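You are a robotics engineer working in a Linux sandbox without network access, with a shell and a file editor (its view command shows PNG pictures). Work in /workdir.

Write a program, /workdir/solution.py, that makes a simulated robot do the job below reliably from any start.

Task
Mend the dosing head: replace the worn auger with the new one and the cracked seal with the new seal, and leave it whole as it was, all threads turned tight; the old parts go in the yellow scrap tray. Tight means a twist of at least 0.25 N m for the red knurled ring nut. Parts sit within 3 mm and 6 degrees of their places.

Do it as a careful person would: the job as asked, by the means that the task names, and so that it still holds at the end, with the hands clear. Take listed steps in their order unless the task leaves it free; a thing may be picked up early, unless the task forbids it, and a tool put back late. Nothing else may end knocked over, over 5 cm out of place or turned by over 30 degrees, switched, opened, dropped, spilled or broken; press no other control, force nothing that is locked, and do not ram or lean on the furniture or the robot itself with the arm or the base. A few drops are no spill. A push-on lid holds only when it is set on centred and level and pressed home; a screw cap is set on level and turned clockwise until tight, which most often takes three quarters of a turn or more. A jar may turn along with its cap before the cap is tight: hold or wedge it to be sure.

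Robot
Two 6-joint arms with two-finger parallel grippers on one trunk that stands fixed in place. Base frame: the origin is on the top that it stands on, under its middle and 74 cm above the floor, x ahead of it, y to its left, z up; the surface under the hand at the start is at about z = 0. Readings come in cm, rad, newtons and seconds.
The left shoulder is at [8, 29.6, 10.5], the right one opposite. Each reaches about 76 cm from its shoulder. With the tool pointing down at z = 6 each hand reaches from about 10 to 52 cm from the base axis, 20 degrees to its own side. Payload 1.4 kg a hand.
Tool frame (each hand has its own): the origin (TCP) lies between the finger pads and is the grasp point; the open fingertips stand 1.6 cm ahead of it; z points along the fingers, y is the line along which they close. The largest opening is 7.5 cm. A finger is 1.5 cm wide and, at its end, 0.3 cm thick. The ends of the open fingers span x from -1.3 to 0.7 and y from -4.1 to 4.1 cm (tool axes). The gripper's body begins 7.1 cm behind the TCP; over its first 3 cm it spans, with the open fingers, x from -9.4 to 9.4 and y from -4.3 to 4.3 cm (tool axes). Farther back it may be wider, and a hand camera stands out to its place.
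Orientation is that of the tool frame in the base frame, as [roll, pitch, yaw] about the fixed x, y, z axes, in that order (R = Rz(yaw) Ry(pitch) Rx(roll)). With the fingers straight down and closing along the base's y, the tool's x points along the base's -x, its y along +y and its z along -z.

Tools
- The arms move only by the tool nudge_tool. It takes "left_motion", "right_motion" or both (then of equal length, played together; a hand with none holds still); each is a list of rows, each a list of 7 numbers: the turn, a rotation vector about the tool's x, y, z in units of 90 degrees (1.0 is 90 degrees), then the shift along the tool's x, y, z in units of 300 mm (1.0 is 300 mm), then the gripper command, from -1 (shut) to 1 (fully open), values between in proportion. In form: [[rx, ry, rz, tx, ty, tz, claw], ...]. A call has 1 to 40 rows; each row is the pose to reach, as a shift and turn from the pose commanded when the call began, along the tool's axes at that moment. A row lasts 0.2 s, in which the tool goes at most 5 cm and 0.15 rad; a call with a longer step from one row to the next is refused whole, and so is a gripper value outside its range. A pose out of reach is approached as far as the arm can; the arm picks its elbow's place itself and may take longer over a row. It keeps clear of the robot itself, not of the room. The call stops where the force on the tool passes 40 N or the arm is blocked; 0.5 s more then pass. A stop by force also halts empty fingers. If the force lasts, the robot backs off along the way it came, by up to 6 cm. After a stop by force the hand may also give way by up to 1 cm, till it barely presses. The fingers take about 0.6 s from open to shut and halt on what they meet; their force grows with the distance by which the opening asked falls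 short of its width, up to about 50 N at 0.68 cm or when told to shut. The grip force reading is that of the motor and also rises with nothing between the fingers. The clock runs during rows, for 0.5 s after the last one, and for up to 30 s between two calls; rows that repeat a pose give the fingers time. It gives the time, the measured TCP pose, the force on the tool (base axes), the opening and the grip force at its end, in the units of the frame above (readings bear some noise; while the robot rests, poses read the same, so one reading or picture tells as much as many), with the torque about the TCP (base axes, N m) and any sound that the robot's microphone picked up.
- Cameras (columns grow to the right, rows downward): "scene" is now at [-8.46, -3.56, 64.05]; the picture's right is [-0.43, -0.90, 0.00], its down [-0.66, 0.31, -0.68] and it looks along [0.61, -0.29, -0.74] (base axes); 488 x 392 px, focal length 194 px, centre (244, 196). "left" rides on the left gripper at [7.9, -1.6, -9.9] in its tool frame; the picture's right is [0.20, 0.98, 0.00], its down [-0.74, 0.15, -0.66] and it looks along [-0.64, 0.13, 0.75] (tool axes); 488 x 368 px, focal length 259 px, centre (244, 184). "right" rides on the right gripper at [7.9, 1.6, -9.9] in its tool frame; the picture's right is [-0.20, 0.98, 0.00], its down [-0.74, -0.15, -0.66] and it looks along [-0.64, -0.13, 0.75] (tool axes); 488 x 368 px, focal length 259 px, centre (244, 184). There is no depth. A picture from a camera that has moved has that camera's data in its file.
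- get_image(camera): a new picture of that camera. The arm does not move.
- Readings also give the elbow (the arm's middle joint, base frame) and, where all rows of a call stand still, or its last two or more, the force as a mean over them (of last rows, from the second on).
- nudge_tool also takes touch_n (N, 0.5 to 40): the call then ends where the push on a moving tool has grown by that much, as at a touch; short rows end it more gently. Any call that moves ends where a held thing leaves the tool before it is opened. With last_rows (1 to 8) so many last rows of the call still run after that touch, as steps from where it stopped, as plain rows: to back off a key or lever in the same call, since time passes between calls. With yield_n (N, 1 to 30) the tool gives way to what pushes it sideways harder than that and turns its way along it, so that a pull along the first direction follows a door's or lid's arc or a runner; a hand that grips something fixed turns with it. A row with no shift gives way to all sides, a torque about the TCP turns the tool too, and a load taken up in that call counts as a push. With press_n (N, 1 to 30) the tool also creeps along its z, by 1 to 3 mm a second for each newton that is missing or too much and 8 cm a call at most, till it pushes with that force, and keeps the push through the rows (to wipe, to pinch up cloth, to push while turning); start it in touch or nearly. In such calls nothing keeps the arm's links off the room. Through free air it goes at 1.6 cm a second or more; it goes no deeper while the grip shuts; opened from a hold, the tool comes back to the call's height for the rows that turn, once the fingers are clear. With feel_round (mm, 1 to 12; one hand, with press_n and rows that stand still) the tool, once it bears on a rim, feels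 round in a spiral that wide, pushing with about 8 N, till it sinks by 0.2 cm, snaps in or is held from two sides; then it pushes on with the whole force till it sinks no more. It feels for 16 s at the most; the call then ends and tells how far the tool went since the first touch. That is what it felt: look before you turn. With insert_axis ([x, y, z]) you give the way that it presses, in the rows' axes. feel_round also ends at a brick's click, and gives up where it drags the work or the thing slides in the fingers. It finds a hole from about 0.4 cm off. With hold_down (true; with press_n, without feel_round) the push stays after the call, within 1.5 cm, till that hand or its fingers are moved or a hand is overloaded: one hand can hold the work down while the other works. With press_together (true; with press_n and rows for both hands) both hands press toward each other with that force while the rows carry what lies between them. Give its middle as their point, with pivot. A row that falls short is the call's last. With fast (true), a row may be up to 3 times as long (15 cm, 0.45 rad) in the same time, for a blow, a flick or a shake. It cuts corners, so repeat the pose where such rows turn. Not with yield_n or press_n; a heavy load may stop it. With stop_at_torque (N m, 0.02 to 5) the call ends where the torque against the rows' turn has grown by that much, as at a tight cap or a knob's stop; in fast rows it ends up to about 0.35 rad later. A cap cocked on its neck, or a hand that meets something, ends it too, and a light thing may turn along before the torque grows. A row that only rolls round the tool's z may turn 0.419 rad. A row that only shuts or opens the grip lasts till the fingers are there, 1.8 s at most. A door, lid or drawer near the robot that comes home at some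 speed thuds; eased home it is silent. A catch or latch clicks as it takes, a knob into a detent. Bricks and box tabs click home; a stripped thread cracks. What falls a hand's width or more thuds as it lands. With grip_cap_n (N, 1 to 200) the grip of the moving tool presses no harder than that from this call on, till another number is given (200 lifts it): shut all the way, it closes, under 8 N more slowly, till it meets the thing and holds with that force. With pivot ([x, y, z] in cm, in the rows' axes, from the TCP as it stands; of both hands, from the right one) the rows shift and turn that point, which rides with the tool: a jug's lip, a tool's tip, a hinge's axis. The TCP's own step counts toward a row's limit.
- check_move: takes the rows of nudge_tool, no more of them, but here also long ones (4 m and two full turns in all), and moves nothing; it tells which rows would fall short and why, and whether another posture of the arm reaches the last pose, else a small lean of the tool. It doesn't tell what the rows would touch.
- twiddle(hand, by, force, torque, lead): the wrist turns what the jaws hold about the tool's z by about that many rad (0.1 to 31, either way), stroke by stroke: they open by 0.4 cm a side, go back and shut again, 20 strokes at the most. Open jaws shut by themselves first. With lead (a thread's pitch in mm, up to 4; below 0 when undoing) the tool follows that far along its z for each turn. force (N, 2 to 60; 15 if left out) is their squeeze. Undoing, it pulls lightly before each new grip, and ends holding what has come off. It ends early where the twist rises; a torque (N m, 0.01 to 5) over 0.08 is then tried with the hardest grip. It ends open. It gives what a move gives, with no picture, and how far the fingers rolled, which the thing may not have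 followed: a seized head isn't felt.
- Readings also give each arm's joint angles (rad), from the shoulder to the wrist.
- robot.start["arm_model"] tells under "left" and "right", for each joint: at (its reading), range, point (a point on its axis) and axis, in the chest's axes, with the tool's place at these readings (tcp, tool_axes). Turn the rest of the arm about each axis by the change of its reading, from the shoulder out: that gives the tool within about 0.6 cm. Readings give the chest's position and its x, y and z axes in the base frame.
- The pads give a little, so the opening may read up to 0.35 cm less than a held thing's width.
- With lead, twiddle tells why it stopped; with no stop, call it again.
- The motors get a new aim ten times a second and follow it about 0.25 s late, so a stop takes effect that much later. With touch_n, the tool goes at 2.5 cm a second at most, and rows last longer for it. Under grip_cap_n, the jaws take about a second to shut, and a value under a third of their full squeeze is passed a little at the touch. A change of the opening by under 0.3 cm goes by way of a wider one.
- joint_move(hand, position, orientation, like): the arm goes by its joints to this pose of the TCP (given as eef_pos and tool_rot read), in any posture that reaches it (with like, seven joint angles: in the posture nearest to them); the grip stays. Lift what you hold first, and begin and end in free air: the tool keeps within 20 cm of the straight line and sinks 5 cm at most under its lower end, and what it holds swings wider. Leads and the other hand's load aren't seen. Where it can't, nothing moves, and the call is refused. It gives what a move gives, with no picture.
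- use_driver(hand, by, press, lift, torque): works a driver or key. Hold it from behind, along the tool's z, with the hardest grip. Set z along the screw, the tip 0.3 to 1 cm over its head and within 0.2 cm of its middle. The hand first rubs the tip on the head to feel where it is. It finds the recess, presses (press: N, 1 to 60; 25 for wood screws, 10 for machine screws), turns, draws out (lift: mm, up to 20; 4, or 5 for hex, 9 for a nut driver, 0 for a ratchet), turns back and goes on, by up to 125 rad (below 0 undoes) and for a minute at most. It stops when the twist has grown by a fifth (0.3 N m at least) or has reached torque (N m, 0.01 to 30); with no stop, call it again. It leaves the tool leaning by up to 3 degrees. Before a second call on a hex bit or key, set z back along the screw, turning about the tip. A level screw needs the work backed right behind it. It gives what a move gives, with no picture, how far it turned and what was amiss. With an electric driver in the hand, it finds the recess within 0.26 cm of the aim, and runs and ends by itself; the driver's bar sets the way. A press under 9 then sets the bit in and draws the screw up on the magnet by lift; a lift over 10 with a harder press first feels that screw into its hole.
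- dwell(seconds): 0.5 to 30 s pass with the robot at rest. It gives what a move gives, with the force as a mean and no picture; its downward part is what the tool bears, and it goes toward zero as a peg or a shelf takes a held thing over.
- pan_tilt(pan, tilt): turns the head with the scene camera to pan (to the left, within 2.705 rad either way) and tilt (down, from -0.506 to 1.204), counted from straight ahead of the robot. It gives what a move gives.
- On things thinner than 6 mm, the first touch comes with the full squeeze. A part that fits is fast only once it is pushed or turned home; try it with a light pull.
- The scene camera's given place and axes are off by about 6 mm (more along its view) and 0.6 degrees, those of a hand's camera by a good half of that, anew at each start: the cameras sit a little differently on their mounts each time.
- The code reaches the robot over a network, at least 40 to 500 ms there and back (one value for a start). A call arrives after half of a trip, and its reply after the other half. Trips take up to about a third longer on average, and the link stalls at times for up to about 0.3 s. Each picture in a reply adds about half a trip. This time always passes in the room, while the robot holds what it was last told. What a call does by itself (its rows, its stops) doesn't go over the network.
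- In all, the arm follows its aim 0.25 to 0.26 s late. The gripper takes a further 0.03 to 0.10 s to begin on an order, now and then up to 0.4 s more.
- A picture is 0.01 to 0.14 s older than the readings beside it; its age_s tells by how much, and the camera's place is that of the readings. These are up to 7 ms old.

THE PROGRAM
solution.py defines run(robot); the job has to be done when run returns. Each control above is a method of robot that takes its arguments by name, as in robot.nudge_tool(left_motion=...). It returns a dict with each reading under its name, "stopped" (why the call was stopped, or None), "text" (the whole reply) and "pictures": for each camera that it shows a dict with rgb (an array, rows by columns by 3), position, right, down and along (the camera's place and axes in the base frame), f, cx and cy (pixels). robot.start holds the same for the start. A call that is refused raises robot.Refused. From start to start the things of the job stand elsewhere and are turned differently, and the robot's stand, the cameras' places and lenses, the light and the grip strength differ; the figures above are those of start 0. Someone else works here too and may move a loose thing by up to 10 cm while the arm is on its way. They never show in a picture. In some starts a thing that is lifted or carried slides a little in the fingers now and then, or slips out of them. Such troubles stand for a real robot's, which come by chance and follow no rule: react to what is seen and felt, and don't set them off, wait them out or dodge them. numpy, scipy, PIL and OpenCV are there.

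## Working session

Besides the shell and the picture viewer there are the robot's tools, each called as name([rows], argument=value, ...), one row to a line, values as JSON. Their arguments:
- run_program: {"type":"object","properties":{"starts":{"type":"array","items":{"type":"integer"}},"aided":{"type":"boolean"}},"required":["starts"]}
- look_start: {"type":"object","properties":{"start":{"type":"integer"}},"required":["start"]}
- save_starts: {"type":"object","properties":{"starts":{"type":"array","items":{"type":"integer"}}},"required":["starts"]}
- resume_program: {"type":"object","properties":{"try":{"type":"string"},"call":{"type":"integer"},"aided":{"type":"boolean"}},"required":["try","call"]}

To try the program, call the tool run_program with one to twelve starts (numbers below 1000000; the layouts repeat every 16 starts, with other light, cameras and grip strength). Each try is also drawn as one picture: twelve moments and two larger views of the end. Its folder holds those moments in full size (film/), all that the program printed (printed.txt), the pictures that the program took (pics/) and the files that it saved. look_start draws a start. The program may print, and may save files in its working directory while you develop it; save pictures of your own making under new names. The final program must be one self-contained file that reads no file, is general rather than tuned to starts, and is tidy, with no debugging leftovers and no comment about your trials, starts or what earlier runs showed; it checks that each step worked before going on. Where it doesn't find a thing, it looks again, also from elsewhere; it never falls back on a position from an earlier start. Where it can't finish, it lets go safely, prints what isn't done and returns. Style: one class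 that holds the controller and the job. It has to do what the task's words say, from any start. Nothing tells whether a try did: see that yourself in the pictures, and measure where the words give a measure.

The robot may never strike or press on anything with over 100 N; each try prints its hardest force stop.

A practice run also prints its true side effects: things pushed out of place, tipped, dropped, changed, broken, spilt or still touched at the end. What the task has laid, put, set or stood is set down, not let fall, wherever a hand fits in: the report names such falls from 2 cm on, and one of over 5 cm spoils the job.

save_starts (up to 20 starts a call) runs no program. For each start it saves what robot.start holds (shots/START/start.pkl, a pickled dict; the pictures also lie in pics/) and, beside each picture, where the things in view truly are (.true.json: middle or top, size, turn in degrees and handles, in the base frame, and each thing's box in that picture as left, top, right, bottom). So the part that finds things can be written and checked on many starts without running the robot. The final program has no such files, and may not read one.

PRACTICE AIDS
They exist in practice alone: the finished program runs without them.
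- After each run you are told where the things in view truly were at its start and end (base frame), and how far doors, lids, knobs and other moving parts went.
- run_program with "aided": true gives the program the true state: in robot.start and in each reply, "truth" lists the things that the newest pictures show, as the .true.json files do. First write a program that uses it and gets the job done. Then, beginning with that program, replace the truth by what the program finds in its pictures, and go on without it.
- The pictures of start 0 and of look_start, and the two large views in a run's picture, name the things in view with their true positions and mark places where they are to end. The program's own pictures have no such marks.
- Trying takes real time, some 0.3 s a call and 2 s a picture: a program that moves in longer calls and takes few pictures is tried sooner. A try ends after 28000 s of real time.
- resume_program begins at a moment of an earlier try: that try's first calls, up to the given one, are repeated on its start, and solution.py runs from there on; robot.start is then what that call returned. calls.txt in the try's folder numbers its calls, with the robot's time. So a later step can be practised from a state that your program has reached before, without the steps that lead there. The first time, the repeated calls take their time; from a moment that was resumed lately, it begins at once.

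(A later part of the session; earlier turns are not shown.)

```bash
cd /workdir; sed -n 1,520p solution.py
```

```text
"""Mend the dosing head with the right arm.

The scene camera finds the head, and views of it calibrate the arm and its hand camera. The head
is then taken apart (ring nut with tube, worn auger, brass ring, cracked seal) and put together
with the new seal and the new auger. Each step is checked, by eye or by feel, and tried again if
it did not work.

Lengths are in cm and angles in rad. A pose is a 4 x 4 matrix. A part's own z runs along its
axis, from its foot upward; the head's own frame lies on the table, under its spigot.
"""
import contextlib
import itertools
from types import SimpleNamespace

import cv2
import numpy as np
from scipy.optimize import least_squares
from scipy.spatial.transform import Rotation

X, Y, Z = np.eye(3)
DEG = np.pi / 180

# The arm
JOINTS = [0, 1, 3, 4, 5, 6]                             # those of the seven readings that move
PLAY = np.array([8, 13, 16, 16, 14, 12]) * 1e-3         # lag of each joint from its friction
STIFFNESS = np.array([80, 80, 80, 10, 10, 10.0])        # N m / rad
FULL_GAP = 7.5
TIP = 1.6                                               # the fingertips, ahead of the TCP
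# A finger's cross-sections: far edge, near edge, thickness and place along the tool's z
FINGER = [(-0.5, 0.75, 0.3, 1.6), (-1.4, 0.8, 0.4, 0.5), (-3, 0.9, 0.7, -1.3),
          (-4.5, 1.0, 1.05, -2.6), (-6, 1.1, 1.4, -4), (-9.4, 1.3, 2.2, -5.3)]

# A grid on the table, counted from the arm's base
CELL = 0.25
CELLS = np.dstack(np.meshgrid(np.arange(-10, 66, CELL), np.arange(-30, 45, CELL), 0.0))


# ---------------------------------------------------------------- geometry

def frame(place=(0, 0, 0), turn=(0, 0, 0)):
    pose = np.eye(4)
    pose[:3, :3] = cv2.Rodrigues(np.array(turn, float))[0]
    pose[:3, 3] = place
    return pose


def inverse(pose):
    return np.linalg.inv(pose)


def put(pose, points):
    return np.asarray(points) @ pose[:3, :3].T + pose[:3, 3]


def moved(pose, shift=(0, 0, 0), turn=(0, 0, 0)):
    """The pose shifted, and turned about its own origin, both in base axes."""
    return frame(pose[:3, 3] + shift, turn) @ frame(-pose[:3, 3]) @ pose


def between(start, end):
    """The shift and turn that moved() needs to get from start to end."""
    turn = Rotation.from_matrix(end[:3, :3] @ start[:3, :3].T).as_rotvec()
    return np.r_[end[:3, 3] - start[:3, 3], turn]


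def hand(place, heading, lean=0.0):
    """A tool pose, fingers down and leaning toward the heading, the camera on the other side."""
    return frame(place, heading * Z) @ frame(turn=(np.pi - lean) * Y)


def norm(vector, axis=-1):
    return np.linalg.norm(vector, axis=axis)


def bearing(vector):
    return np.arctan2(vector[1], vector[0])


def toward(angle):
    return np.array([np.cos(angle), np.sin(angle), 0.0])


def wrapped(angle, period=2 * np.pi):
    return (angle + period / 2) % period - period / 2


def lattice(*values):
    return np.array(list(itertools.product(*values)), float)


def box(half_x, half_y, foot, top):
    return lattice((-half_x, half_x), (-half_y, half_y), (foot, top))


def lathe(*profile, sides=48):
    """The corners of a turned body, from (radius, height) pairs."""
    round_ = toward_all(np.arange(sides) * 2 * np.pi / sides)
    return np.vstack([radius * round_ + height * Z for radius, height in profile])


def toward_all(angles):
    return np.c_[np.cos(angles), np.sin(angles), 0 * angles]


def finger(side, gap):
    return np.array([(x, side * (gap / 2 + out), z) for far, near, thick, z in FINGER
                     for x in np.linspace(far, near, 3) for out in (0, thick)])


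def hand_points(gap):
    """Points on the fingers, the gripper's body and the camera, in the tool frame."""
    body = [(x, y, -7.1) for x in (-3.5, 0, 3.5) for y in (-5, -2.5, 0, 2.5, 5)]
    camera = box(2, 2.2, -11.5, -9) + [8.3, 1.6, 0]
    return np.vstack([finger(-1, gap), finger(1, gap), body, camera])


# ---------------------------------------------------------------- the things

PLATE = box(7.5, 6.0, 0.1, 0.7)
# The head's plate, block and motor, in its own frame: from and to along x and y, and height
MOTOR = (-1.5, 1.5, 0, 9.7, 4.0)
FIXED = [(-7.5, 7.5, -6, 6, 0.8), (-4.4, 4.4, -3.9, 3.9, 3.4), MOTOR]
NECK_TOP, RING_HEIGHT, SOCKET_TOP = 5.2, 0.8, 7.3
NUT_FOOT, NUT_HEIGHT, NUT_WIDTH = 4.4, 3.4, 5.65
NUT_RISE, NUT_HANG = 0.6, 2.4   # how far the nut rises when undone, and hangs below the tube
NUT = lathe((2.84, 0.12), (2.84, NUT_HEIGHT - 0.15))
RING = lathe((2.0, 0), (2.1, 0.1), (2.1, RING_HEIGHT - 0.1), (2.0, RING_HEIGHT))
TUBE_FOOT, TUBE_LENGTH = 6.8, 7.2
TUBE = lathe((1.35, 0), (1.35, TUBE_LENGTH))
AUGER_FOOT, AUGER_LENGTH = 5.7, 7.6
AUGER = lathe((0.5, 0), (0.95, 1.6), (0.95, 6.8), (0.2, AUGER_LENGTH), sides=12)
AUGER_RADIUS, AUGER_GRIP = 0.95, 4.6
# Places just within and just beyond the auger's outline, along its axis and across it
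AUGER_CORE = np.vstack([lattice(np.linspace(0.15, 7.0, 18), (-0.22, 0.22)),
                        lattice((1.8, 2.0, 2.2), (-0.6, 0.6)), lattice((0.15, 7.4), (-0.05, 0.05))])
AUGER_RIM = np.vstack([lattice((0, 0.3, 0.6, 0.9), (-0.65, 0.65)),
                       lattice(np.linspace(1.5, 7.2, 9), (-1.2, 1.2)),
                       lattice((-0.15, 7.75), (-0.2, 0, 0.2))])
AUGER_FLIGHTS = lattice(np.arange(2.2, 7, 0.3), (-0.5, 0, 0.5))
TRAY_FLOOR = 0.4
TRAY_ROOM = (7.0, 5.0)          # how far from its middle the tray's walls leave room
LEAFLET = 11.0                  # the leaflet may stand this near on the motor's side of the head, leaning away
STROKE, STROKES = 3.7, 14       # how far the wrist turns the nut at a time, and how often at the most
TIGHT = 0.55                    # N m: well over the 0.25 asked for, as the wrist's friction adds to it
TRIES = 12                      # for each step of the job

# Where a part is tried on the spigot, from its middle, and through which degrees the auger is turned there
RING_STEPS = -0.15 * np.sqrt(np.arange(10))[:, None] * toward_all(2.4 * np.arange(10))
AUGER_STEPS = np.outer((0, 0.3, -0.3), X)
AUGER_SWEEP = np.r_[-45:45:6, 48:-49:-6]

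# Views of the head for calibration: heading from the arm's own, lean, distance and height
SURVEY = [(0, 8, 8, 16), (-50, 8, 8, 15), (-30, 38, 7, 11.5), (0, 15, 7.5, 12),
          (35, 38, 7, 11.5), (50, 8, 8, 15), (85, 12, 8, 13.5)]
# Places to look for a lost part: reach and heading from the arm's base, and the hand's turn
SEARCH = [(30, -10, 0), (46, -10, 0), (46, 20, 40), (28, 25, -40), (26, -35, 0), (26, 60, 0),
          (42, 45, -30), (44, -30, 0), (52, 5, -20), (20, 10, 0)]


class Setback(Exception):
    """Something did not go as it should; the step may be tried again."""


def new_part(name, colour, marks, hull, width, seat):
    """A loose part, with the corners of what bears its colour and of its whole body.

    width is the fingers' opening on it, and seat the height of its foot on the head. pose is
    where it was last seen; in_hand is its pose in the tool frame while it is held; fell says
    that it last left the fingers without being set down.
    """
    return SimpleNamespace(name=name, colour=colour, marks=marks, hull=hull, width=width, seat=seat,
                           pose=None, in_hand=None, fell=False)


def middle_of(part, pose):
    return put(pose, Z * part.marks[:, 2].max() / 2)


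def on_its_side(pose):
    return abs(pose[2, 2]) < 0.7


# ---------------------------------------------------------------- pictures

def camera_pose(picture):
    pose = frame(picture["position"])
    axes = np.array([picture["right"], picture["down"], picture["along"]]).T
    pose[:3, :3] = Rotation.from_matrix(axes).as_matrix()
    return pose


def project(view, points):
    seen = put(inverse(view.pose), points)
    return view.centre + view.focal * seen[..., :2] / np.maximum(seen[..., 2:], 0.01)


def on_level(view, pixels, height):
    """Where the lines of sight through these pixels meet the level plane at that height."""
    flat = (np.asarray(pixels, float) - view.centre) / view.focal
    rays = np.concatenate([flat, np.ones_like(flat[..., :1])], -1) @ view.pose[:3, :3].T
    eye = view.pose[:3, 3]
    return eye + rays * (height - eye[2]) / np.minimum(rays[..., 2:], -1e-3)


def sample(image, pixels):
    """The image's values at a rows by columns array of pixel places, 0 outside it."""
    pixels = np.clip(pixels - 0.5, -9, 9999).astype(np.float32)
    return cv2.remap(image.astype(np.float32), pixels[..., 0], pixels[..., 1], cv2.INTER_LINEAR)


def tints(rgb):
    """How much redder and bluer than green each pixel is, whatever its brightness."""
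    level = np.log(cv2.GaussianBlur(rgb, (0, 0), 0.7) + 6)
    return level[..., 0] - level[..., 1], level[..., 2] - level[..., 1]


def colours(red, blue):
    """Masks of the materials, from tints counted from the table's own."""
    return {
        "table": (abs(red) < 0.1) & (abs(blue) < 0.16),
        "plate": (blue > 0.25) & (blue - red > 0.3),
        "blue": (blue > 0.64) & (red < -0.2),
        "red": (red > 0.65) & (blue > -0.2 - 0.6 * (red - 0.65)),
        "reddish": (red > 0.38) & (blue > -0.22 - 0.6 * np.maximum(red - 0.65, 0)),
        "yellow": (blue < -0.45) & (red > 0.1) & (red < 0.7),
        "tan": (blue < -0.17) & (blue > -0.6) & (red > 0.2) & (red < 0.55),
        "rust": (blue < -0.2) & (red > 0.5) & (red < 1.1),
        "steel": (red > 0.09) & (red < 0.48) & (blue > -0.15) & (blue < 0.42),
    }


def silhouette(view, bodies, pose, fine=1):
    """A mask of these convex bodies, with so many points to a pixel each way."""
    mask = np.zeros(np.array(view.rgb.shape[:2]) * fine, np.uint8)
    for corners in bodies:
        pixels = np.clip(project(view, put(pose, corners)), -3000, 3000) * fine - 0.5
        cv2.fillConvexPoly(mask, cv2.convexHull(np.int32(pixels * 16)), 1, shift=4)
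    return mask


def share_round(view, patch, mask, width):
    """How much of a band round a patch, as far as the hand leaves it open, lies in a mask."""
    inner, outer = (cv2.dilate(np.uint8(patch), np.ones((size, size))) for size in (2 * width + 1, 4 * width + 1))
    band = (outer > inner) & view.open
    return mask[band].sum() / (band.sum() + 1)


def outline(view, bodies, pose, spacing=2.0):
    """Points (in the part's frame) and outward normals along the outline of convex bodies."""
    points, normals = [], []
    for corners in bodies:
        pixels = np.clip(project(view, put(pose, corners)), -3000, 3000)
        first = cv2.convexHull(pixels.astype(np.float32), returnPoints=False)[:, 0]
        second = np.roll(first, -1)
        sides = pixels[second] - pixels[first]
        lengths = norm(sides) + 1e-9
        places = np.arange(spacing / 2, lengths.sum(), spacing)
        side = np.searchsorted(lengths.cumsum(), places)
        rest = ((lengths.cumsum()[side] - places) / lengths[side])[:, None]
        points.append(corners[first[side]] * rest + corners[second[side]] * (1 - rest))
        normals.append(sides[side, ::-1] * [1, -1] / lengths[side, None])
    points, normals = np.vstack(points), np.vstack(normals)
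    if len(bodies) > 1 and len(points):
        beyond = project(view, put(pose, points))[:, None] + normals[:, None] * [[0.8], [2.5]]
        outer = sample(silhouette(view, bodies, pose, 3), beyond * 3).max(1) < 0.5
        points, normals = points[outer], normals[outer]
    return points, normals


def edges_near(view, inside, outside, pixels, normals, reach):
    """Along each normal, the place where the inside mask gives way to the outside mask."""
    steps = np.arange(-reach - 4, reach + 4.01, 0.5)
    lines = pixels[:, None] + normals[:, None] * steps[None, :, None]
    inner, outer, rgb = sample(inside, lines), sample(outside, lines), sample(view.rgb, lines)
    score = np.stack([inner[:, k - 6:k - 2].mean(1) * outer[:, k + 3:k + 7].mean(1)
                      - 0.15 * abs(inner[:, k] - 0.5) - 0.01 * abs(steps[k])
                      for k in range(8, len(steps) - 8)], 1)
    best = score.argmax(1) + 8
    ramp = rgb[np.arange(len(best))[:, None], best[:, None] + np.arange(-6, 7)]
    beyond = ramp[:, -2:].mean(1, keepdims=True)
    contrast = ramp[:, :2].mean(1, keepdims=True) - beyond
    share = ((ramp - beyond) * contrast).sum(2) / ((contrast ** 2).sum(2) + 1e-6)
    offset = steps[best] + (np.clip(share[:, 2:-2], -0.2, 1.2).sum(1) - 4.5) * 0.5
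    return pixels + normals * offset[:, None], score.max(1) > 0.55


def fit(view, shapes, start, freedom, reaches=(6, 3, 2, 2)):
    """Move a part from its start pose till its outline lies on the picture's edges.

    shapes lists (convex bodies, mask inside, mask outside). The columns of freedom are the
    shifts and turns that the part may take, each as large as the doubt about it.
    """
    amounts = np.zeros(freedom.shape[1])
    pose = start
    for reach in reaches:
        matches, count = [], 0
        for bodies, inside, outside in shapes:
            points, normals = outline(view, bodies, pose)
            if len(points) == 0:
                return SimpleNamespace(pose=start, points=0, share=0.0)
            pixels = project(view, put(pose, points))
            edges, found = edges_near(view, inside, outside, pixels, normals, reach)
            matches.append((points[found], normals[found], edges[found]))
            count += len(points)
        points, normals, edges = (np.vstack(column) for column in zip(*matches))
        for _ in range(4):
            world = put(pose, points)
            miss = ((project(view, world) - edges) * normals).sum(1)
            seen = put(inverse(view.pose), world)
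            slope = np.c_[normals, -(normals * seen[:, :2]).sum(1) / seen[:, 2]]
            slope = (slope * view.focal / seen[:, 2:]) @ view.pose[:3, :3].T
            slope = np.c_[slope, np.cross(world - pose[:3, 3], slope)] @ freedom
            weighted = slope.T / (1 + (miss / max(0.5, reach / 4)) ** 2)
            certainty = weighted @ slope + np.eye(len(amounts))
            amounts = amounts - np.linalg.solve(certainty, weighted @ miss + amounts)
            pose = moved(start, *np.split(freedom @ amounts, 2))
    good = int((abs(miss) < 0.8).sum())
    doubt = freedom @ np.linalg.solve(certainty, freedom.T)
    return SimpleNamespace(pose=pose, points=good, share=good / count, doubt=doubt)


def freedoms(shift, turn=(0, 0, 0), axes=np.eye(3)):
    """The freedom for fit(), from doubts along and about these axes."""
    return np.kron(np.eye(2), axes) @ np.diag(np.r_[np.ones(3) * shift, np.ones(3) * turn])


def likeness(view, colour, middles, axes):
    """How much the picture looks like an auger, for each of these middles and axes."""
    across = np.cross(axes, middles - view.pose[:3, 3])
    across /= norm(across)[:, None]

    def values(image, marks):
        along = axes[:, None] * (marks[:, :1] - AUGER_LENGTH / 2)
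        pixels = project(view, middles[:, None] + along + across[:, None] * marks[:, 1:])
        return sample(cv2.blur(np.float32(image), (3, 3)), pixels)

    core = values(view.masks[colour] & view.open, AUGER_CORE).mean(1)
    rim = values(view.ground | ~view.open | view.tray & (colour == "rust"), AUGER_RIM).mean(1)
    light = values(view.light, AUGER_FLIGHTS).reshape(len(middles), -1, 3)
    ripple = np.median(abs(np.diff(light, axis=1)).mean(2), 1)
    return core ** 2 * rim * np.minimum(1, ripple / 0.07)


def fit_auger(view, colour, start, freedom):
    """The likeness and the pose of the auger that suits a picture best; freedom as in fit()."""
    middle, amounts = start @ frame(Z * AUGER_LENGTH / 2), np.zeros(freedom.shape[1])
    for step in (1.2, 0.6, 0.4, 0.25, 0.25):
        trials = amounts + step * lattice(*[range(-2, 3)] * len(amounts))
        shifts, turns = np.split(trials @ freedom.T, 2, axis=1)
        scores = likeness(view, colour, middle[:3, 3] + shifts,
                          Rotation.from_rotvec(turns).apply(middle[:3, 2].copy()))
        amounts = np.average(trials, 0, np.exp(100 * scores - norm(trials) ** 2 / 2))
    return scores.max(), moved(middle, *np.split(freedom @ amounts, 2)) @ frame(-Z * AUGER_LENGTH / 2)


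def lying(middle, heading, length=AUGER_LENGTH):
    """The pose of a part that lies on its side, with its top toward the heading."""
    return frame(middle, heading * Z) @ frame(-X * length / 2, Y * np.pi / 2)


def flange_width(view, middle, axis):
    """The greatest width of what sticks out of a lying nut along this axis; -1 if it is too long for the foot."""
    across = np.cross(axis, middle - view.pose[:3, 3])
    grid = np.dstack(np.meshgrid(np.arange(-3, 3.01, 0.1), np.arange(1.7, 6.6, 0.1)))
    pixels = project(view, middle + grid @ [across / norm(across), axis])
    solid = sample(~view.ground, pixels)
    widths = solid.sum(1) * 0.1
    free = (solid[:, [0, -1]].max(1) < 0.5) & (cv2.dilate(sample(view.masks["reddish"], pixels), None).max(1) < 0.5)
    return -1 if widths.min() > 1.5 else (widths * free).max()


def fingertip(views, guess):
    """The pixel of the fingertip near the guess; it is the same in all these views."""
    half, fine = 30, 6
    u, v = guess.astype(int)
    patch = np.median([view.rgb[v - half:v + half, u - half:u + half].max(2) for view in views], 0)
    limit = np.percentile(patch, [4, 60]).mean()
    dark = cv2.resize(patch, None, fx=fine, fy=fine, interpolation=cv2.INTER_CUBIC) < limit
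    labels = cv2.connectedComponents(dark.astype(np.uint8))[1]
    rows, columns = np.nonzero(labels == np.bincount(labels[-1], minlength=2)[1:].argmax() + 1)
    end = rows < rows.min() + 2 * fine
    return np.array([u - half + (columns[end].mean() + 0.5) / fine, v - half + rows.min() / fine])


class Mender:
    """The right arm's controller, its sight and the job."""

    def __init__(self, robot):
        self.robot = robot
        model = robot.start["arm_model"]["right"]
        chest = np.array(robot.start["chest position"])
        self.model_joints = np.array(model["at"])[JOINTS]
        self.ranges = np.array(model["range"])[JOINTS]
        self.pivots = np.array(model["point"])[JOINTS] + chest
        self.axes = np.array(model["axis"])[JOINTS]
        self.axes /= norm(self.axes)[:, None]
        self.model_tool = frame(np.array(model["tcp"]) + chest,
                                Rotation.from_matrix(np.transpose(model["tool_axes"])).as_rotvec())
        self.base = self.pivots[0] * [1, 1, 0]
        self.zero = np.zeros(6)         # true joint angles less their readings
        self.lead = np.zeros(6)         # commanded joint angles less the true ones
        self.claw = 1.0
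        self.note(robot.start)
        self.given_mount = inverse(self.pose) @ camera_pose(robot.start["pictures"]["right"])
        self.mount = self.given_mount   # the hand camera in the tool frame
        self.table_tint = {}
        self.views = []
        self.head = None
        self.tray = None
        self.held = None                # the part in the fingers
        self.setbacks = 0               # in the present step
        self.posts = {}                 # upright things to keep clear of: place, radius, height
        self.tube = new_part("tube", "reddish", NUT, np.vstack([NUT, TUBE + Z * NUT_HANG]), 2.65, NUT_FOOT + NUT_RISE)
        self.worn = new_part("worn auger", "rust", AUGER, AUGER, 1.8, AUGER_FOOT)
        self.auger = new_part("new auger", "steel", AUGER, AUGER, 1.8, AUGER_FOOT)
        self.brass = new_part("brass ring", "yellow", RING, RING, 4.04, NECK_TOP + RING_HEIGHT)
        self.cracked = new_part("cracked seal", "tan", RING, RING, 4.04, NECK_TOP)
        self.seal = new_part("new seal", "blue", RING, RING, 4.04, NECK_TOP)

    # ------------------------------------------------------------ kinematics

    def chain(self, joints):
        """The tool's pose, and a point and the direction of each joint's axis."""
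        pose, pivots, axes = np.eye(4), [], []
        for pivot, axis, angle in zip(self.pivots, self.axes, joints - self.model_joints):
            pivots.append(put(pose, pivot))
            axes.append(pose[:3, :3] @ axis)
            link = frame(turn=axis * angle)
            link[:3, 3] = pivot - link[:3, :3] @ pivot
            pose = pose @ link
        return pose @ self.model_tool, np.array(pivots), np.array(axes)

    def forward(self, joints):
        return self.chain(joints)[0]

    def jacobian(self, joints, point=(0, 0, 0)):
        pose, pivots, axes = self.chain(joints)
        return pose, np.vstack([np.cross(axes, put(pose, point) - pivots).T, axes.T])

    def solve(self, pose, joints):
        """The joint angles for a pose that lie nearest to those given, or None."""
        weights = np.array([1, 1, 1, 20, 20, 20])
        for _ in range(40):
            reached, slope = self.jacobian(joints)
            miss, slope = between(reached, pose) * weights, slope * weights[:, None]
            if norm(miss) < 2e-3:
                return joints
            step = np.linalg.solve(slope.T @ slope + 0.5 * np.eye(6), slope.T @ miss)
            joints = joints + step * min(1, 0.4 / abs(step).max())
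        return None

    def near(self, pose, joints):
        joints = self.solve(pose, joints)
        if joints is None:
            raise Setback("a pose is out of reach")
        return joints

    def posture(self, pose, margin=0.05):
        """The joint angles for a pose, or None if the arm cannot take it."""
        seed = np.array([self.heading(pose[:3, 3]), 0.1, 1.8, 1.1, np.pi / 2, 0])
        joints = self.solve(pose, seed)
        if joints is None:
            return None
        camera = (self.forward(joints - self.zero) @ self.mount)[:3, 3]
        if norm((camera - self.base)[:2]) < 9.5 + 10 * margin:
            return None
        joints[5] = wrapped(joints[5])
        low, high = self.ranges.T + self.zero
        # Near its full stretch the arm strays from the poses that it is given.
        low[2], high[3] = 0.42, min(high[3], 1.02 + 0.47 * joints[2])
        return joints if ((joints > low + margin) & (joints < high - margin)).all() else None

    def heading(self, place):
        return bearing(place - self.base)

    def offset(self, point=(0, 0, 0)):
        """How far the hand is turned to the left from the arm's heading toward a point of the tool."""
        return wrapped(bearing(self.pose[:3, 1]) - np.pi / 2 - self.heading(put(self.pose, point)))

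    # ------------------------------------------------------------ motion

    def note(self, reply):
        self.reply = reply
        self.gap = reply["right_finger_gap"]
        self.force = np.array(reply.get("right_mean force", reply["right_wrist_force"]))
        turn = Rotation.from_euler("xyz", reply["right_tool_rot"]).as_rotvec()
        self.note_pose(frame(reply["right_eef_pos"], turn))

    def note_pose(self, read):
        rough = np.array(self.reply["right_joint angles"])[JOINTS]
        fine = self.solve(read, rough)
        self.joints = (rough if fine is None else fine) + self.zero
        self.pose = self.forward(self.joints)

    def send(self, rows, **options):
        """Run the rows. Returns False if the arm was stopped; it is then at rest and aims where it is."""
        self.note(self.robot.nudge_tool(right_motion=rows, **options))
        stopped = self.reply["stopped"]
        if stopped:
            self.note({**self.robot.dwell(seconds=0.5), "stopped": stopped})
        return not stopped

    def play(self, aims, **options):
        """Command these joint angles in turn. Returns False if the arm was stopped."""
        last, steps = self.joints + self.lead, []
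        low, high = self.ranges.T + self.zero
        for aim in np.clip(aims, low + 0.01, high - 0.01):
            speeds = [self.jacobian(joints)[1] @ (aim - last) for joints in np.linspace(last, aim, 3)]
            count = int((norm(np.reshape(speeds, (3, 2, 3))) / [4.5, 0.135]).max()) + 1
            steps.extend(np.linspace(last, aim, count + 1)[1:])
            last = aim
        for first in range(0, len(steps), 40):
            origin, rows = inverse(self.forward(self.joints + self.lead - self.zero)), []
            for aim in steps[first:first + 40]:
                row = between(np.eye(4), origin @ self.forward(aim - self.zero))
                rows.append([*(row[3:] / (np.pi / 2)), *(row[:3] / 30), self.claw])
            done = self.send(rows, **options)
            self.lead = (aim - self.joints) * done
            self.check_fingers()
            if not done:
```

run_program(starts=[156,157,158,159,160,161,162,163,164,165,166,167], aided=false)

```text
start 156: the program ran to its end; ended at 765 s after 360 calls; force stops 0; side effects: none; picture: runs/064_start156/film.png
truly, at the start (base frame, cm): new seal middle [48.1, -41.9, 0.4], turned 60.0 degrees; dosing tube middle [33.6, -20.2, 10.4], turned -45.0 degrees; new auger middle [31.5, -26.0, 1.8], turned -145.0 degrees; red knurled ring nut middle [33.6, -20.2, 6.1], turned -45.0 degrees; yellow scrap tray top [18.7, -4.6, 0.4], turned -45.0 degrees; nail brush middle [38.9, 29.0, 1.7], turned -53.0 degrees; auger holder middle [49.5, -28.3, 1.3], turned -45.0 degrees; torch middle [26.2, 38.9, 2.2], turned -31.0 degrees; leaflet middle [60.9, -6.5, 13.3], turned -49.0 degrees; yellow scrap tray middle [18.7, -4.6, 1.8], turned -45.0 degrees
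truly, at the end (base frame, cm): dosing tube middle [33.5, -20.2, 10.4], turned -44.0 degrees; red knurled ring nut middle [33.6, -20.2, 6.1], turned -29.0 degrees; worn auger middle [14.8, -1.5, 1.4], turned -43.0 degrees; cracked seal middle [20.2, -6.0, 0.8], turned -17.0 degrees; yellow scrap tray top [18.7, -4.6, 0.4], turned -45.0 degrees; nail brush middle [38.9, 29.0, 1.7], turned -53.0 degrees; torch middle [26.2, 38.9, 2.2], turned -31.0 degrees; auger holder middle [49.5, -28.3, 1.3], turned -45.0 degrees; yellow scrap tray middle [18.7, -4.6, 1.8], turned -45.0 degrees; leaflet middle [60.9, -6.5, 13.3], turned -49.0 degrees
The dosing head is mended.

start 157: the program ran to its end; ended at 889 s after 375 calls; force stops 0; side effects: none; picture: runs/064_start157/film.png
truly, at the start (base frame, cm): new seal middle [32.2, -37.9, 0.4], turned 27.0 degrees; dosing tube middle [33.6, -20.2, 10.4], turned -45.0 degrees; new auger middle [44.8, -37.2, 1.0], turned 135.0 degrees; red knurled ring nut middle [33.6, -20.2, 6.1], turned -45.0 degrees; yellow scrap tray top [18.7, -4.6, 0.4], turned -45.0 degrees; nail brush middle [38.9, 29.0, 1.7], turned -53.0 degrees; auger holder middle [49.5, -28.3, 1.3], turned -45.0 degrees; torch middle [26.2, 38.9, 2.2], turned -31.0 degrees; leaflet middle [55.1, -5.7, 13.3], turned -30.0 degrees; yellow scrap tray middle [18.7, -4.6, 1.8], turned -45.0 degrees
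truly, at the end (base frame, cm): dosing tube middle [33.6, -20.2, 10.4], turned -63.0 degrees; red knurled ring nut middle [33.6, -20.2, 6.1], turned -4.0 degrees; worn auger middle [17.5, -2.1, 1.4], turned -47.0 degrees; cracked seal middle [21.9, -5.7, 0.8], turned -18.0 degrees; yellow scrap tray top [18.7, -4.6, 0.4], turned -45.0 degrees; nail brush middle [38.9, 29.0, 1.7], turned -53.0 degrees; torch middle [26.2, 38.9, 2.2], turned -31.0 degrees; leaflet middle [55.1, -5.7, 13.3], turned -30.0 degrees; auger holder middle [49.5, -28.3, 1.3], turned -45.0 degrees; yellow scrap tray middle [18.7, -4.6, 1.8], turned -45.0 degrees
The dosing head is mended.

start 158: the program ran to its end; ended at 680 s after 365 calls; force stops 0; side effects: none; picture: runs/064_start158/film.png
truly, at the start (base frame, cm): new seal middle [29.9, -41.8, 0.4], turned 156.0 degrees; dosing tube middle [33.6, -20.2, 10.4], turned -45.0 degrees; new auger middle [57.6, -32.9, 1.0], turned 92.0 degrees; red knurled ring nut middle [33.6, -20.2, 6.1], turned -45.0 degrees; yellow scrap tray top [18.7, -4.6, 0.4], turned -45.0 degrees; nail brush middle [38.9, 29.0, 1.7], turned -53.0 degrees; auger holder middle [49.5, -28.3, 1.3], turned -45.0 degrees; torch middle [26.2, 38.9, 2.2], turned -31.0 degrees; leaflet middle [52.6, -0.8, 13.3], turned -40.0 degrees; yellow scrap tray middle [18.7, -4.6, 1.8], turned -45.0 degrees
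truly, at the end (base frame, cm): dosing tube middle [33.6, -20.1, 10.4], turned -50.0 degrees; red knurled ring nut middle [33.6, -20.2, 6.1], turned 113.0 degrees; worn auger middle [14.5, -2.3, 1.4], turned -45.0 degrees; cracked seal middle [18.9, -6.6, 0.8], turned -16.0 degrees; yellow scrap tray top [18.7, -4.6, 0.4], turned -45.0 degrees; nail brush middle [38.9, 29.0, 1.7], turned -53.0 degrees; torch middle [26.2, 38.9, 2.2], turned -31.0 degrees; leaflet middle [52.6, -0.8, 13.3], turned -40.0 degrees; auger holder middle [49.5, -28.3, 1.3], turned -45.0 degrees; yellow scrap tray middle [18.7, -4.6, 1.8], turned -45.0 degrees
Trying to fit the new auger: the new auger is no longer where it was
Trying to fit the new auger: the new auger is no longer where it was
The dosing head is mended.

start 159: the simulator could not run this start; take another

start 160: the program ran to its end; ended at 924 s after 410 calls; force stops 0; side effects: none; picture: runs/064_start160/film.png
truly, at the start (base frame, cm): new seal middle [29.8, -34.7, 0.4], turned -44.0 degrees; dosing tube middle [40.7, -27.2, 10.4], turned -45.0 degrees; new auger middle [60.9, -37.2, 0.9], turned 84.0 degrees; red knurled ring nut middle [40.7, -27.2, 6.1], turned -45.0 degrees; yellow scrap tray top [25.8, -11.7, 0.4], turned -45.0 degrees; nail brush middle [46.0, 21.9, 1.7], turned -53.0 degrees; torch middle [33.2, 31.8, 2.2], turned -31.0 degrees; yellow scrap tray middle [25.8, -11.7, 1.8], turned -45.0 degrees; auger holder middle [52.8, -35.2, 1.3], turned -27.0 degrees
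truly, at the end (base frame, cm): dosing tube middle [40.7, -27.2, 10.4], turned -74.0 degrees; red knurled ring nut middle [40.7, -27.2, 6.1], turned 118.0 degrees; worn auger middle [28.9, -13.1, 1.4], turned -43.0 degrees; cracked seal middle [25.7, -9.0, 0.8], turned -2.0 degrees; yellow scrap tray top [25.8, -11.7, 0.4], turned -45.0 degrees; nail brush middle [46.0, 21.9, 1.7], turned -53.0 degrees; torch middle [33.2, 31.8, 2.2], turned -31.0 degrees; auger holder middle [52.8, -35.2, 1.3], turned -27.0 degrees; yellow scrap tray middle [25.8, -11.7, 1.8], turned -45.0 degrees
Trying to fit the new auger: the hand met something on its way down (the hand fell short)
The dosing head is mended.

start 161: the program ran to its end; ended at 737 s after 379 calls; force stops 0; side effects: none; picture: runs/064_start161/film.png
truly, at the start (base frame, cm): new seal middle [53.7, -20.7, 0.4], turned 38.0 degrees; dosing tube middle [33.6, -20.2, 10.4], turned -45.0 degrees; new auger middle [39.4, -30.9, 1.0], turned -164.0 degrees; red knurled ring nut middle [33.6, -20.2, 6.1], turned -45.0 degrees; yellow scrap tray top [18.7, -4.6, 0.4], turned -45.0 degrees; nail brush middle [38.9, 29.0, 1.7], turned -53.0 degrees; auger holder middle [49.5, -28.3, 1.3], turned -45.0 degrees; torch middle [26.2, 38.9, 2.2], turned -31.0 degrees; leaflet middle [59.4, -4.1, 13.3], turned -41.0 degrees; yellow scrap tray middle [18.7, -4.6, 1.8], turned -45.0 degrees
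truly, at the end (base frame, cm): dosing tube middle [33.6, -20.2, 10.4], turned -62.0 degrees; red knurled ring nut middle [33.6, -20.2, 6.1], turned 87.0 degrees; worn auger middle [18.4, -2.7, 1.4], turned -44.0 degrees; cracked seal middle [22.8, -6.5, 0.8], turned -17.0 degrees; yellow scrap tray top [18.7, -4.6, 0.4], turned -45.0 degrees; nail brush middle [38.9, 29.0, 1.7], turned -53.0 degrees; torch middle [26.2, 38.9, 2.2], turned -31.0 degrees; auger holder middle [49.5, -28.3, 1.3], turned -45.0 degrees; leaflet middle [59.4, -4.1, 13.3], turned -41.0 degrees; yellow scrap tray middle [18.7, -4.6, 1.8], turned -45.0 degrees
The dosing head is mended.

start 162: the program ran to its end; ended at 1345 s after 539 calls; force stops 0; side effects: dh auger on the floor; picture: runs/064_start162/film.png
truly, at the start (base frame, cm): new seal middle [34.7, -40.7, 0.4], turned 63.0 degrees; dosing tube middle [33.6, -20.2, 10.4], turned -45.0 degrees; new auger middle [30.3, -31.7, 1.0], turned -52.0 degrees; red knurled ring nut middle [33.6, -20.2, 6.1], turned -45.0 degrees; yellow scrap tray top [18.7, -4.6, 0.4], turned -45.0 degrees; nail brush middle [38.9, 29.0, 1.7], turned -53.0 degrees; auger holder middle [49.5, -28.3, 1.3], turned -45.0 degrees; torch middle [26.2, 38.9, 2.2], turned -31.0 degrees; leaflet middle [58.4, -8.5, 13.3], turned -29.0 degrees; yellow scrap tray middle [18.7, -4.6, 1.8], turned -45.0 degrees
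truly, at the end (base frame, cm): brass backing ring middle [33.6, -20.2, 6.4], turned 3.0 degrees; dosing tube middle [41.8, -34.4, 3.6], turned -72.0 degrees; red knurled ring nut middle [41.7, -34.4, 1.7], turned 103.0 degrees; worn auger middle [18.1, -1.8, 1.4], turned -46.0 degrees; cracked seal middle [22.2, -5.8, 0.8], turned -19.0 degrees; yellow scrap tray top [18.7, -4.6, 0.4], turned -45.0 degrees; nail brush middle [38.9, 29.0, 1.7], turned -53.0 degrees; torch middle [26.2, 38.9, 2.2], turned -31.0 degrees; auger holder middle [49.5, -28.3, 1.3], turned -45.0 degrees; yellow scrap tray middle [18.7, -4.6, 1.8], turned -45.0 degrees; leaflet middle [58.4, -8.5, 13.3], turned -29.0 degrees
Trying to fit the new auger: the new auger has slipped out of the fingers
Trying to fit the new auger: the new auger was not found
Trying to fit the new auger: the new auger was not found
Trying to fit the new auger: the new auger was not found
Trying to fit the new auger: the new auger was not found
Trying to fit the new auger: the new auger was not found
Trying to fit the new auger: the new auger was not found
Trying to fit the new auger: the new auger was not found
Trying to fit the new auger: the new auger was not found
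Trying to fit the new auger: the new auger was not found
Trying to fit the new auger: the new auger was not found
Trying to fit the new auger: the new auger was not found
Not done: fit the new auger; put the tube back and turn the ring nut tight

start 163: the simulator could not run this start; take another

start 164: the program ran to its end; ended at 721 s after 360 calls; force stops 0; side effects: none; picture: runs/064_start164/film.png
truly, at the start (base frame, cm): new seal middle [38.4, -37.8, 0.4], turned -51.0 degrees; dosing tube middle [33.6, -20.2, 10.4], turned -45.0 degrees; new auger middle [59.4, -31.7, 1.0], turned -68.0 degrees; red knurled ring nut middle [33.6, -20.2, 6.1], turned -45.0 degrees; yellow scrap tray top [18.7, -4.6, 0.4], turned -45.0 degrees; nail brush middle [38.9, 29.0, 1.7], turned -53.0 degrees; auger holder middle [50.7, -30.0, 1.3], turned -68.0 degrees; torch middle [26.2, 38.9, 2.2], turned -31.0 degrees; leaflet middle [57.3, -6.4, 13.3], turned -33.0 degrees; yellow scrap tray middle [18.7, -4.6, 1.8], turned -45.0 degrees
truly, at the end (base frame, cm): dosing tube middle [33.6, -20.1, 10.4], turned -46.0 degrees; red knurled ring nut middle [33.6, -20.2, 6.1], turned 88.0 degrees; worn auger middle [16.5, -1.6, 1.4], turned -44.0 degrees; cracked seal middle [21.1, -5.8, 0.8], turned -15.0 degrees; yellow scrap tray top [18.7, -4.6, 0.4], turned -45.0 degrees; nail brush middle [38.9, 29.0, 1.7], turned -53.0 degrees; torch middle [26.2, 38.9, 2.2], turned -31.0 degrees; auger holder middle [50.7, -30.0, 1.3], turned -68.0 degrees; leaflet middle [57.3, -6.4, 13.3], turned -33.0 degrees; yellow scrap tray middle [18.7, -4.6, 1.8], turned -45.0 degrees
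The dosing head is mended.

start 165: the program ran to its end; ended at 666 s after 365 calls; force stops 0; side effects: none; picture: runs/064_start165/film.png
truly, at the start (base frame, cm): new seal middle [42.3, -16.1, 0.4], turned 66.0 degrees; dosing tube middle [33.6, -20.2, 10.4], turned -45.0 degrees; new auger middle [53.9, -36.9, 1.0], turned 121.0 degrees; red knurled ring nut middle [33.6, -20.2, 6.1], turned -45.0 degrees; worn auger middle [33.6, -20.2, 9.5], turned -45.0 degrees; yellow scrap tray top [18.7, -4.6, 0.4], turned -45.0 degrees; nail brush middle [38.9, 29.0, 1.7], turned -53.0 degrees; auger holder middle [49.8, -28.9, 1.3], turned -8.0 degrees; torch middle [26.2, 38.9, 2.2], turned -31.0 degrees; leaflet middle [56.3, -3.2, 13.3], turned -53.0 degrees; yellow scrap tray middle [18.7, -4.6, 1.8], turned -45.0 degrees
truly, at the end (base frame, cm): dosing tube middle [33.6, -20.2, 10.4], turned -50.0 degrees; red knurled ring nut middle [33.6, -20.2, 6.1], turned 62.0 degrees; worn auger middle [18.1, -2.2, 1.3], turned -41.0 degrees; cracked seal middle [22.9, -6.1, 0.8], turned -16.0 degrees; yellow scrap tray top [18.7, -4.6, 0.4], turned -45.0 degrees; nail brush middle [38.9, 29.0, 1.7], turned -53.0 degrees; torch middle [26.2, 38.9, 2.2], turned -31.0 degrees; leaflet middle [56.3, -3.2, 13.3], turned -53.0 degrees; auger holder middle [49.8, -28.9, 1.3], turned -8.0 degrees; yellow scrap tray middle [18.7, -4.6, 1.8], turned -45.0 degrees
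Trying to take off the brass ring: the brass ring has slipped out of the fingers
The dosing head is mended.

start 166: the program ran to its end; ended at 804 s after 360 calls; force stops 0; side effects: none; picture: runs/064_start166/film.png
truly, at the start (base frame, cm): new seal middle [43.0, -33.9, 0.4], turned 50.0 degrees; dosing tube middle [33.6, -20.2, 10.4], turned -45.0 degrees; new auger middle [42.4, -41.2, 1.0], turned 128.0 degrees; red knurled ring nut middle [33.6, -20.2, 6.1], turned -45.0 degrees; yellow scrap tray top [18.7, -4.6, 0.4], turned -45.0 degrees; nail brush middle [38.9, 29.0, 1.7], turned -53.0 degrees; auger holder middle [49.5, -28.3, 1.3], turned -45.0 degrees; torch middle [26.2, 38.9, 2.2], turned -31.0 degrees; leaflet middle [54.6, -7.1, 13.3], turned -35.0 degrees; yellow scrap tray middle [18.7, -4.6, 1.8], turned -45.0 degrees
truly, at the end (base frame, cm): dosing tube middle [33.6, -20.2, 10.4], turned -44.0 degrees; red knurled ring nut middle [33.6, -20.2, 6.1], turned 93.0 degrees; worn auger middle [15.0, -1.5, 1.4], turned -45.0 degrees; cracked seal middle [19.4, -5.9, 0.8], turned -18.0 degrees; yellow scrap tray top [18.7, -4.6, 0.4], turned -45.0 degrees; nail brush middle [38.9, 29.0, 1.7], turned -53.0 degrees; torch middle [26.2, 38.9, 2.2], turned -31.0 degrees; leaflet middle [54.6, -7.1, 13.3], turned -35.0 degrees; auger holder middle [49.5, -28.3, 1.3], turned -45.0 degrees; yellow scrap tray middle [18.7, -4.6, 1.8], turned -45.0 degrees
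Trying to fit the new auger: the new auger is no longer where it was
The dosing head is mended.

start 167: the program ran to its end; ended at 721 s after 372 calls; force stops 0; side effects: none; picture: runs/064_start167/film.png
truly, at the start (base frame, cm): new seal middle [44.6, -15.1, 0.4], turned 55.0 degrees; dosing tube middle [33.6, -20.2, 10.4], turned -45.0 degrees; new auger middle [39.9, -42.6, 1.0], turned 118.0 degrees; red knurled ring nut middle [33.6, -20.2, 6.1], turned -45.0 degrees; yellow scrap tray top [18.7, -4.6, 0.4], turned -45.0 degrees; nail brush middle [38.9, 29.0, 1.7], turned -53.0 degrees; auger holder middle [49.5, -28.3, 1.3], turned -45.0 degrees; torch middle [26.2, 38.9, 2.2], turned -31.0 degrees; leaflet middle [54.9, -2.8, 13.3], turned -44.0 degrees; yellow scrap tray middle [18.7, -4.6, 1.8], turned -45.0 degrees
truly, at the end (base frame, cm): dosing tube middle [33.6, -20.1, 10.4], turned -96.0 degrees; red knurled ring nut middle [33.6, -20.2, 6.1], turned 88.0 degrees; worn auger middle [16.6, -2.4, 1.4], turned -54.0 degrees; cracked seal middle [21.6, -6.7, 0.8], turned -17.0 degrees; yellow scrap tray top [18.7, -4.6, 0.4], turned -45.0 degrees; nail brush middle [38.9, 29.0, 1.7], turned -53.0 degrees; torch middle [26.2, 38.9, 2.2], turned -31.0 degrees; leaflet middle [54.9, -2.8, 13.3], turned -44.0 degrees; auger holder middle [49.5, -28.3, 1.3], turned -45.0 degrees; yellow scrap tray middle [18.7, -4.6, 1.8], turned -45.0 degrees
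Trying to put the brass ring back: the brass ring has slipped out of the fingers
The dosing head is mended.
```

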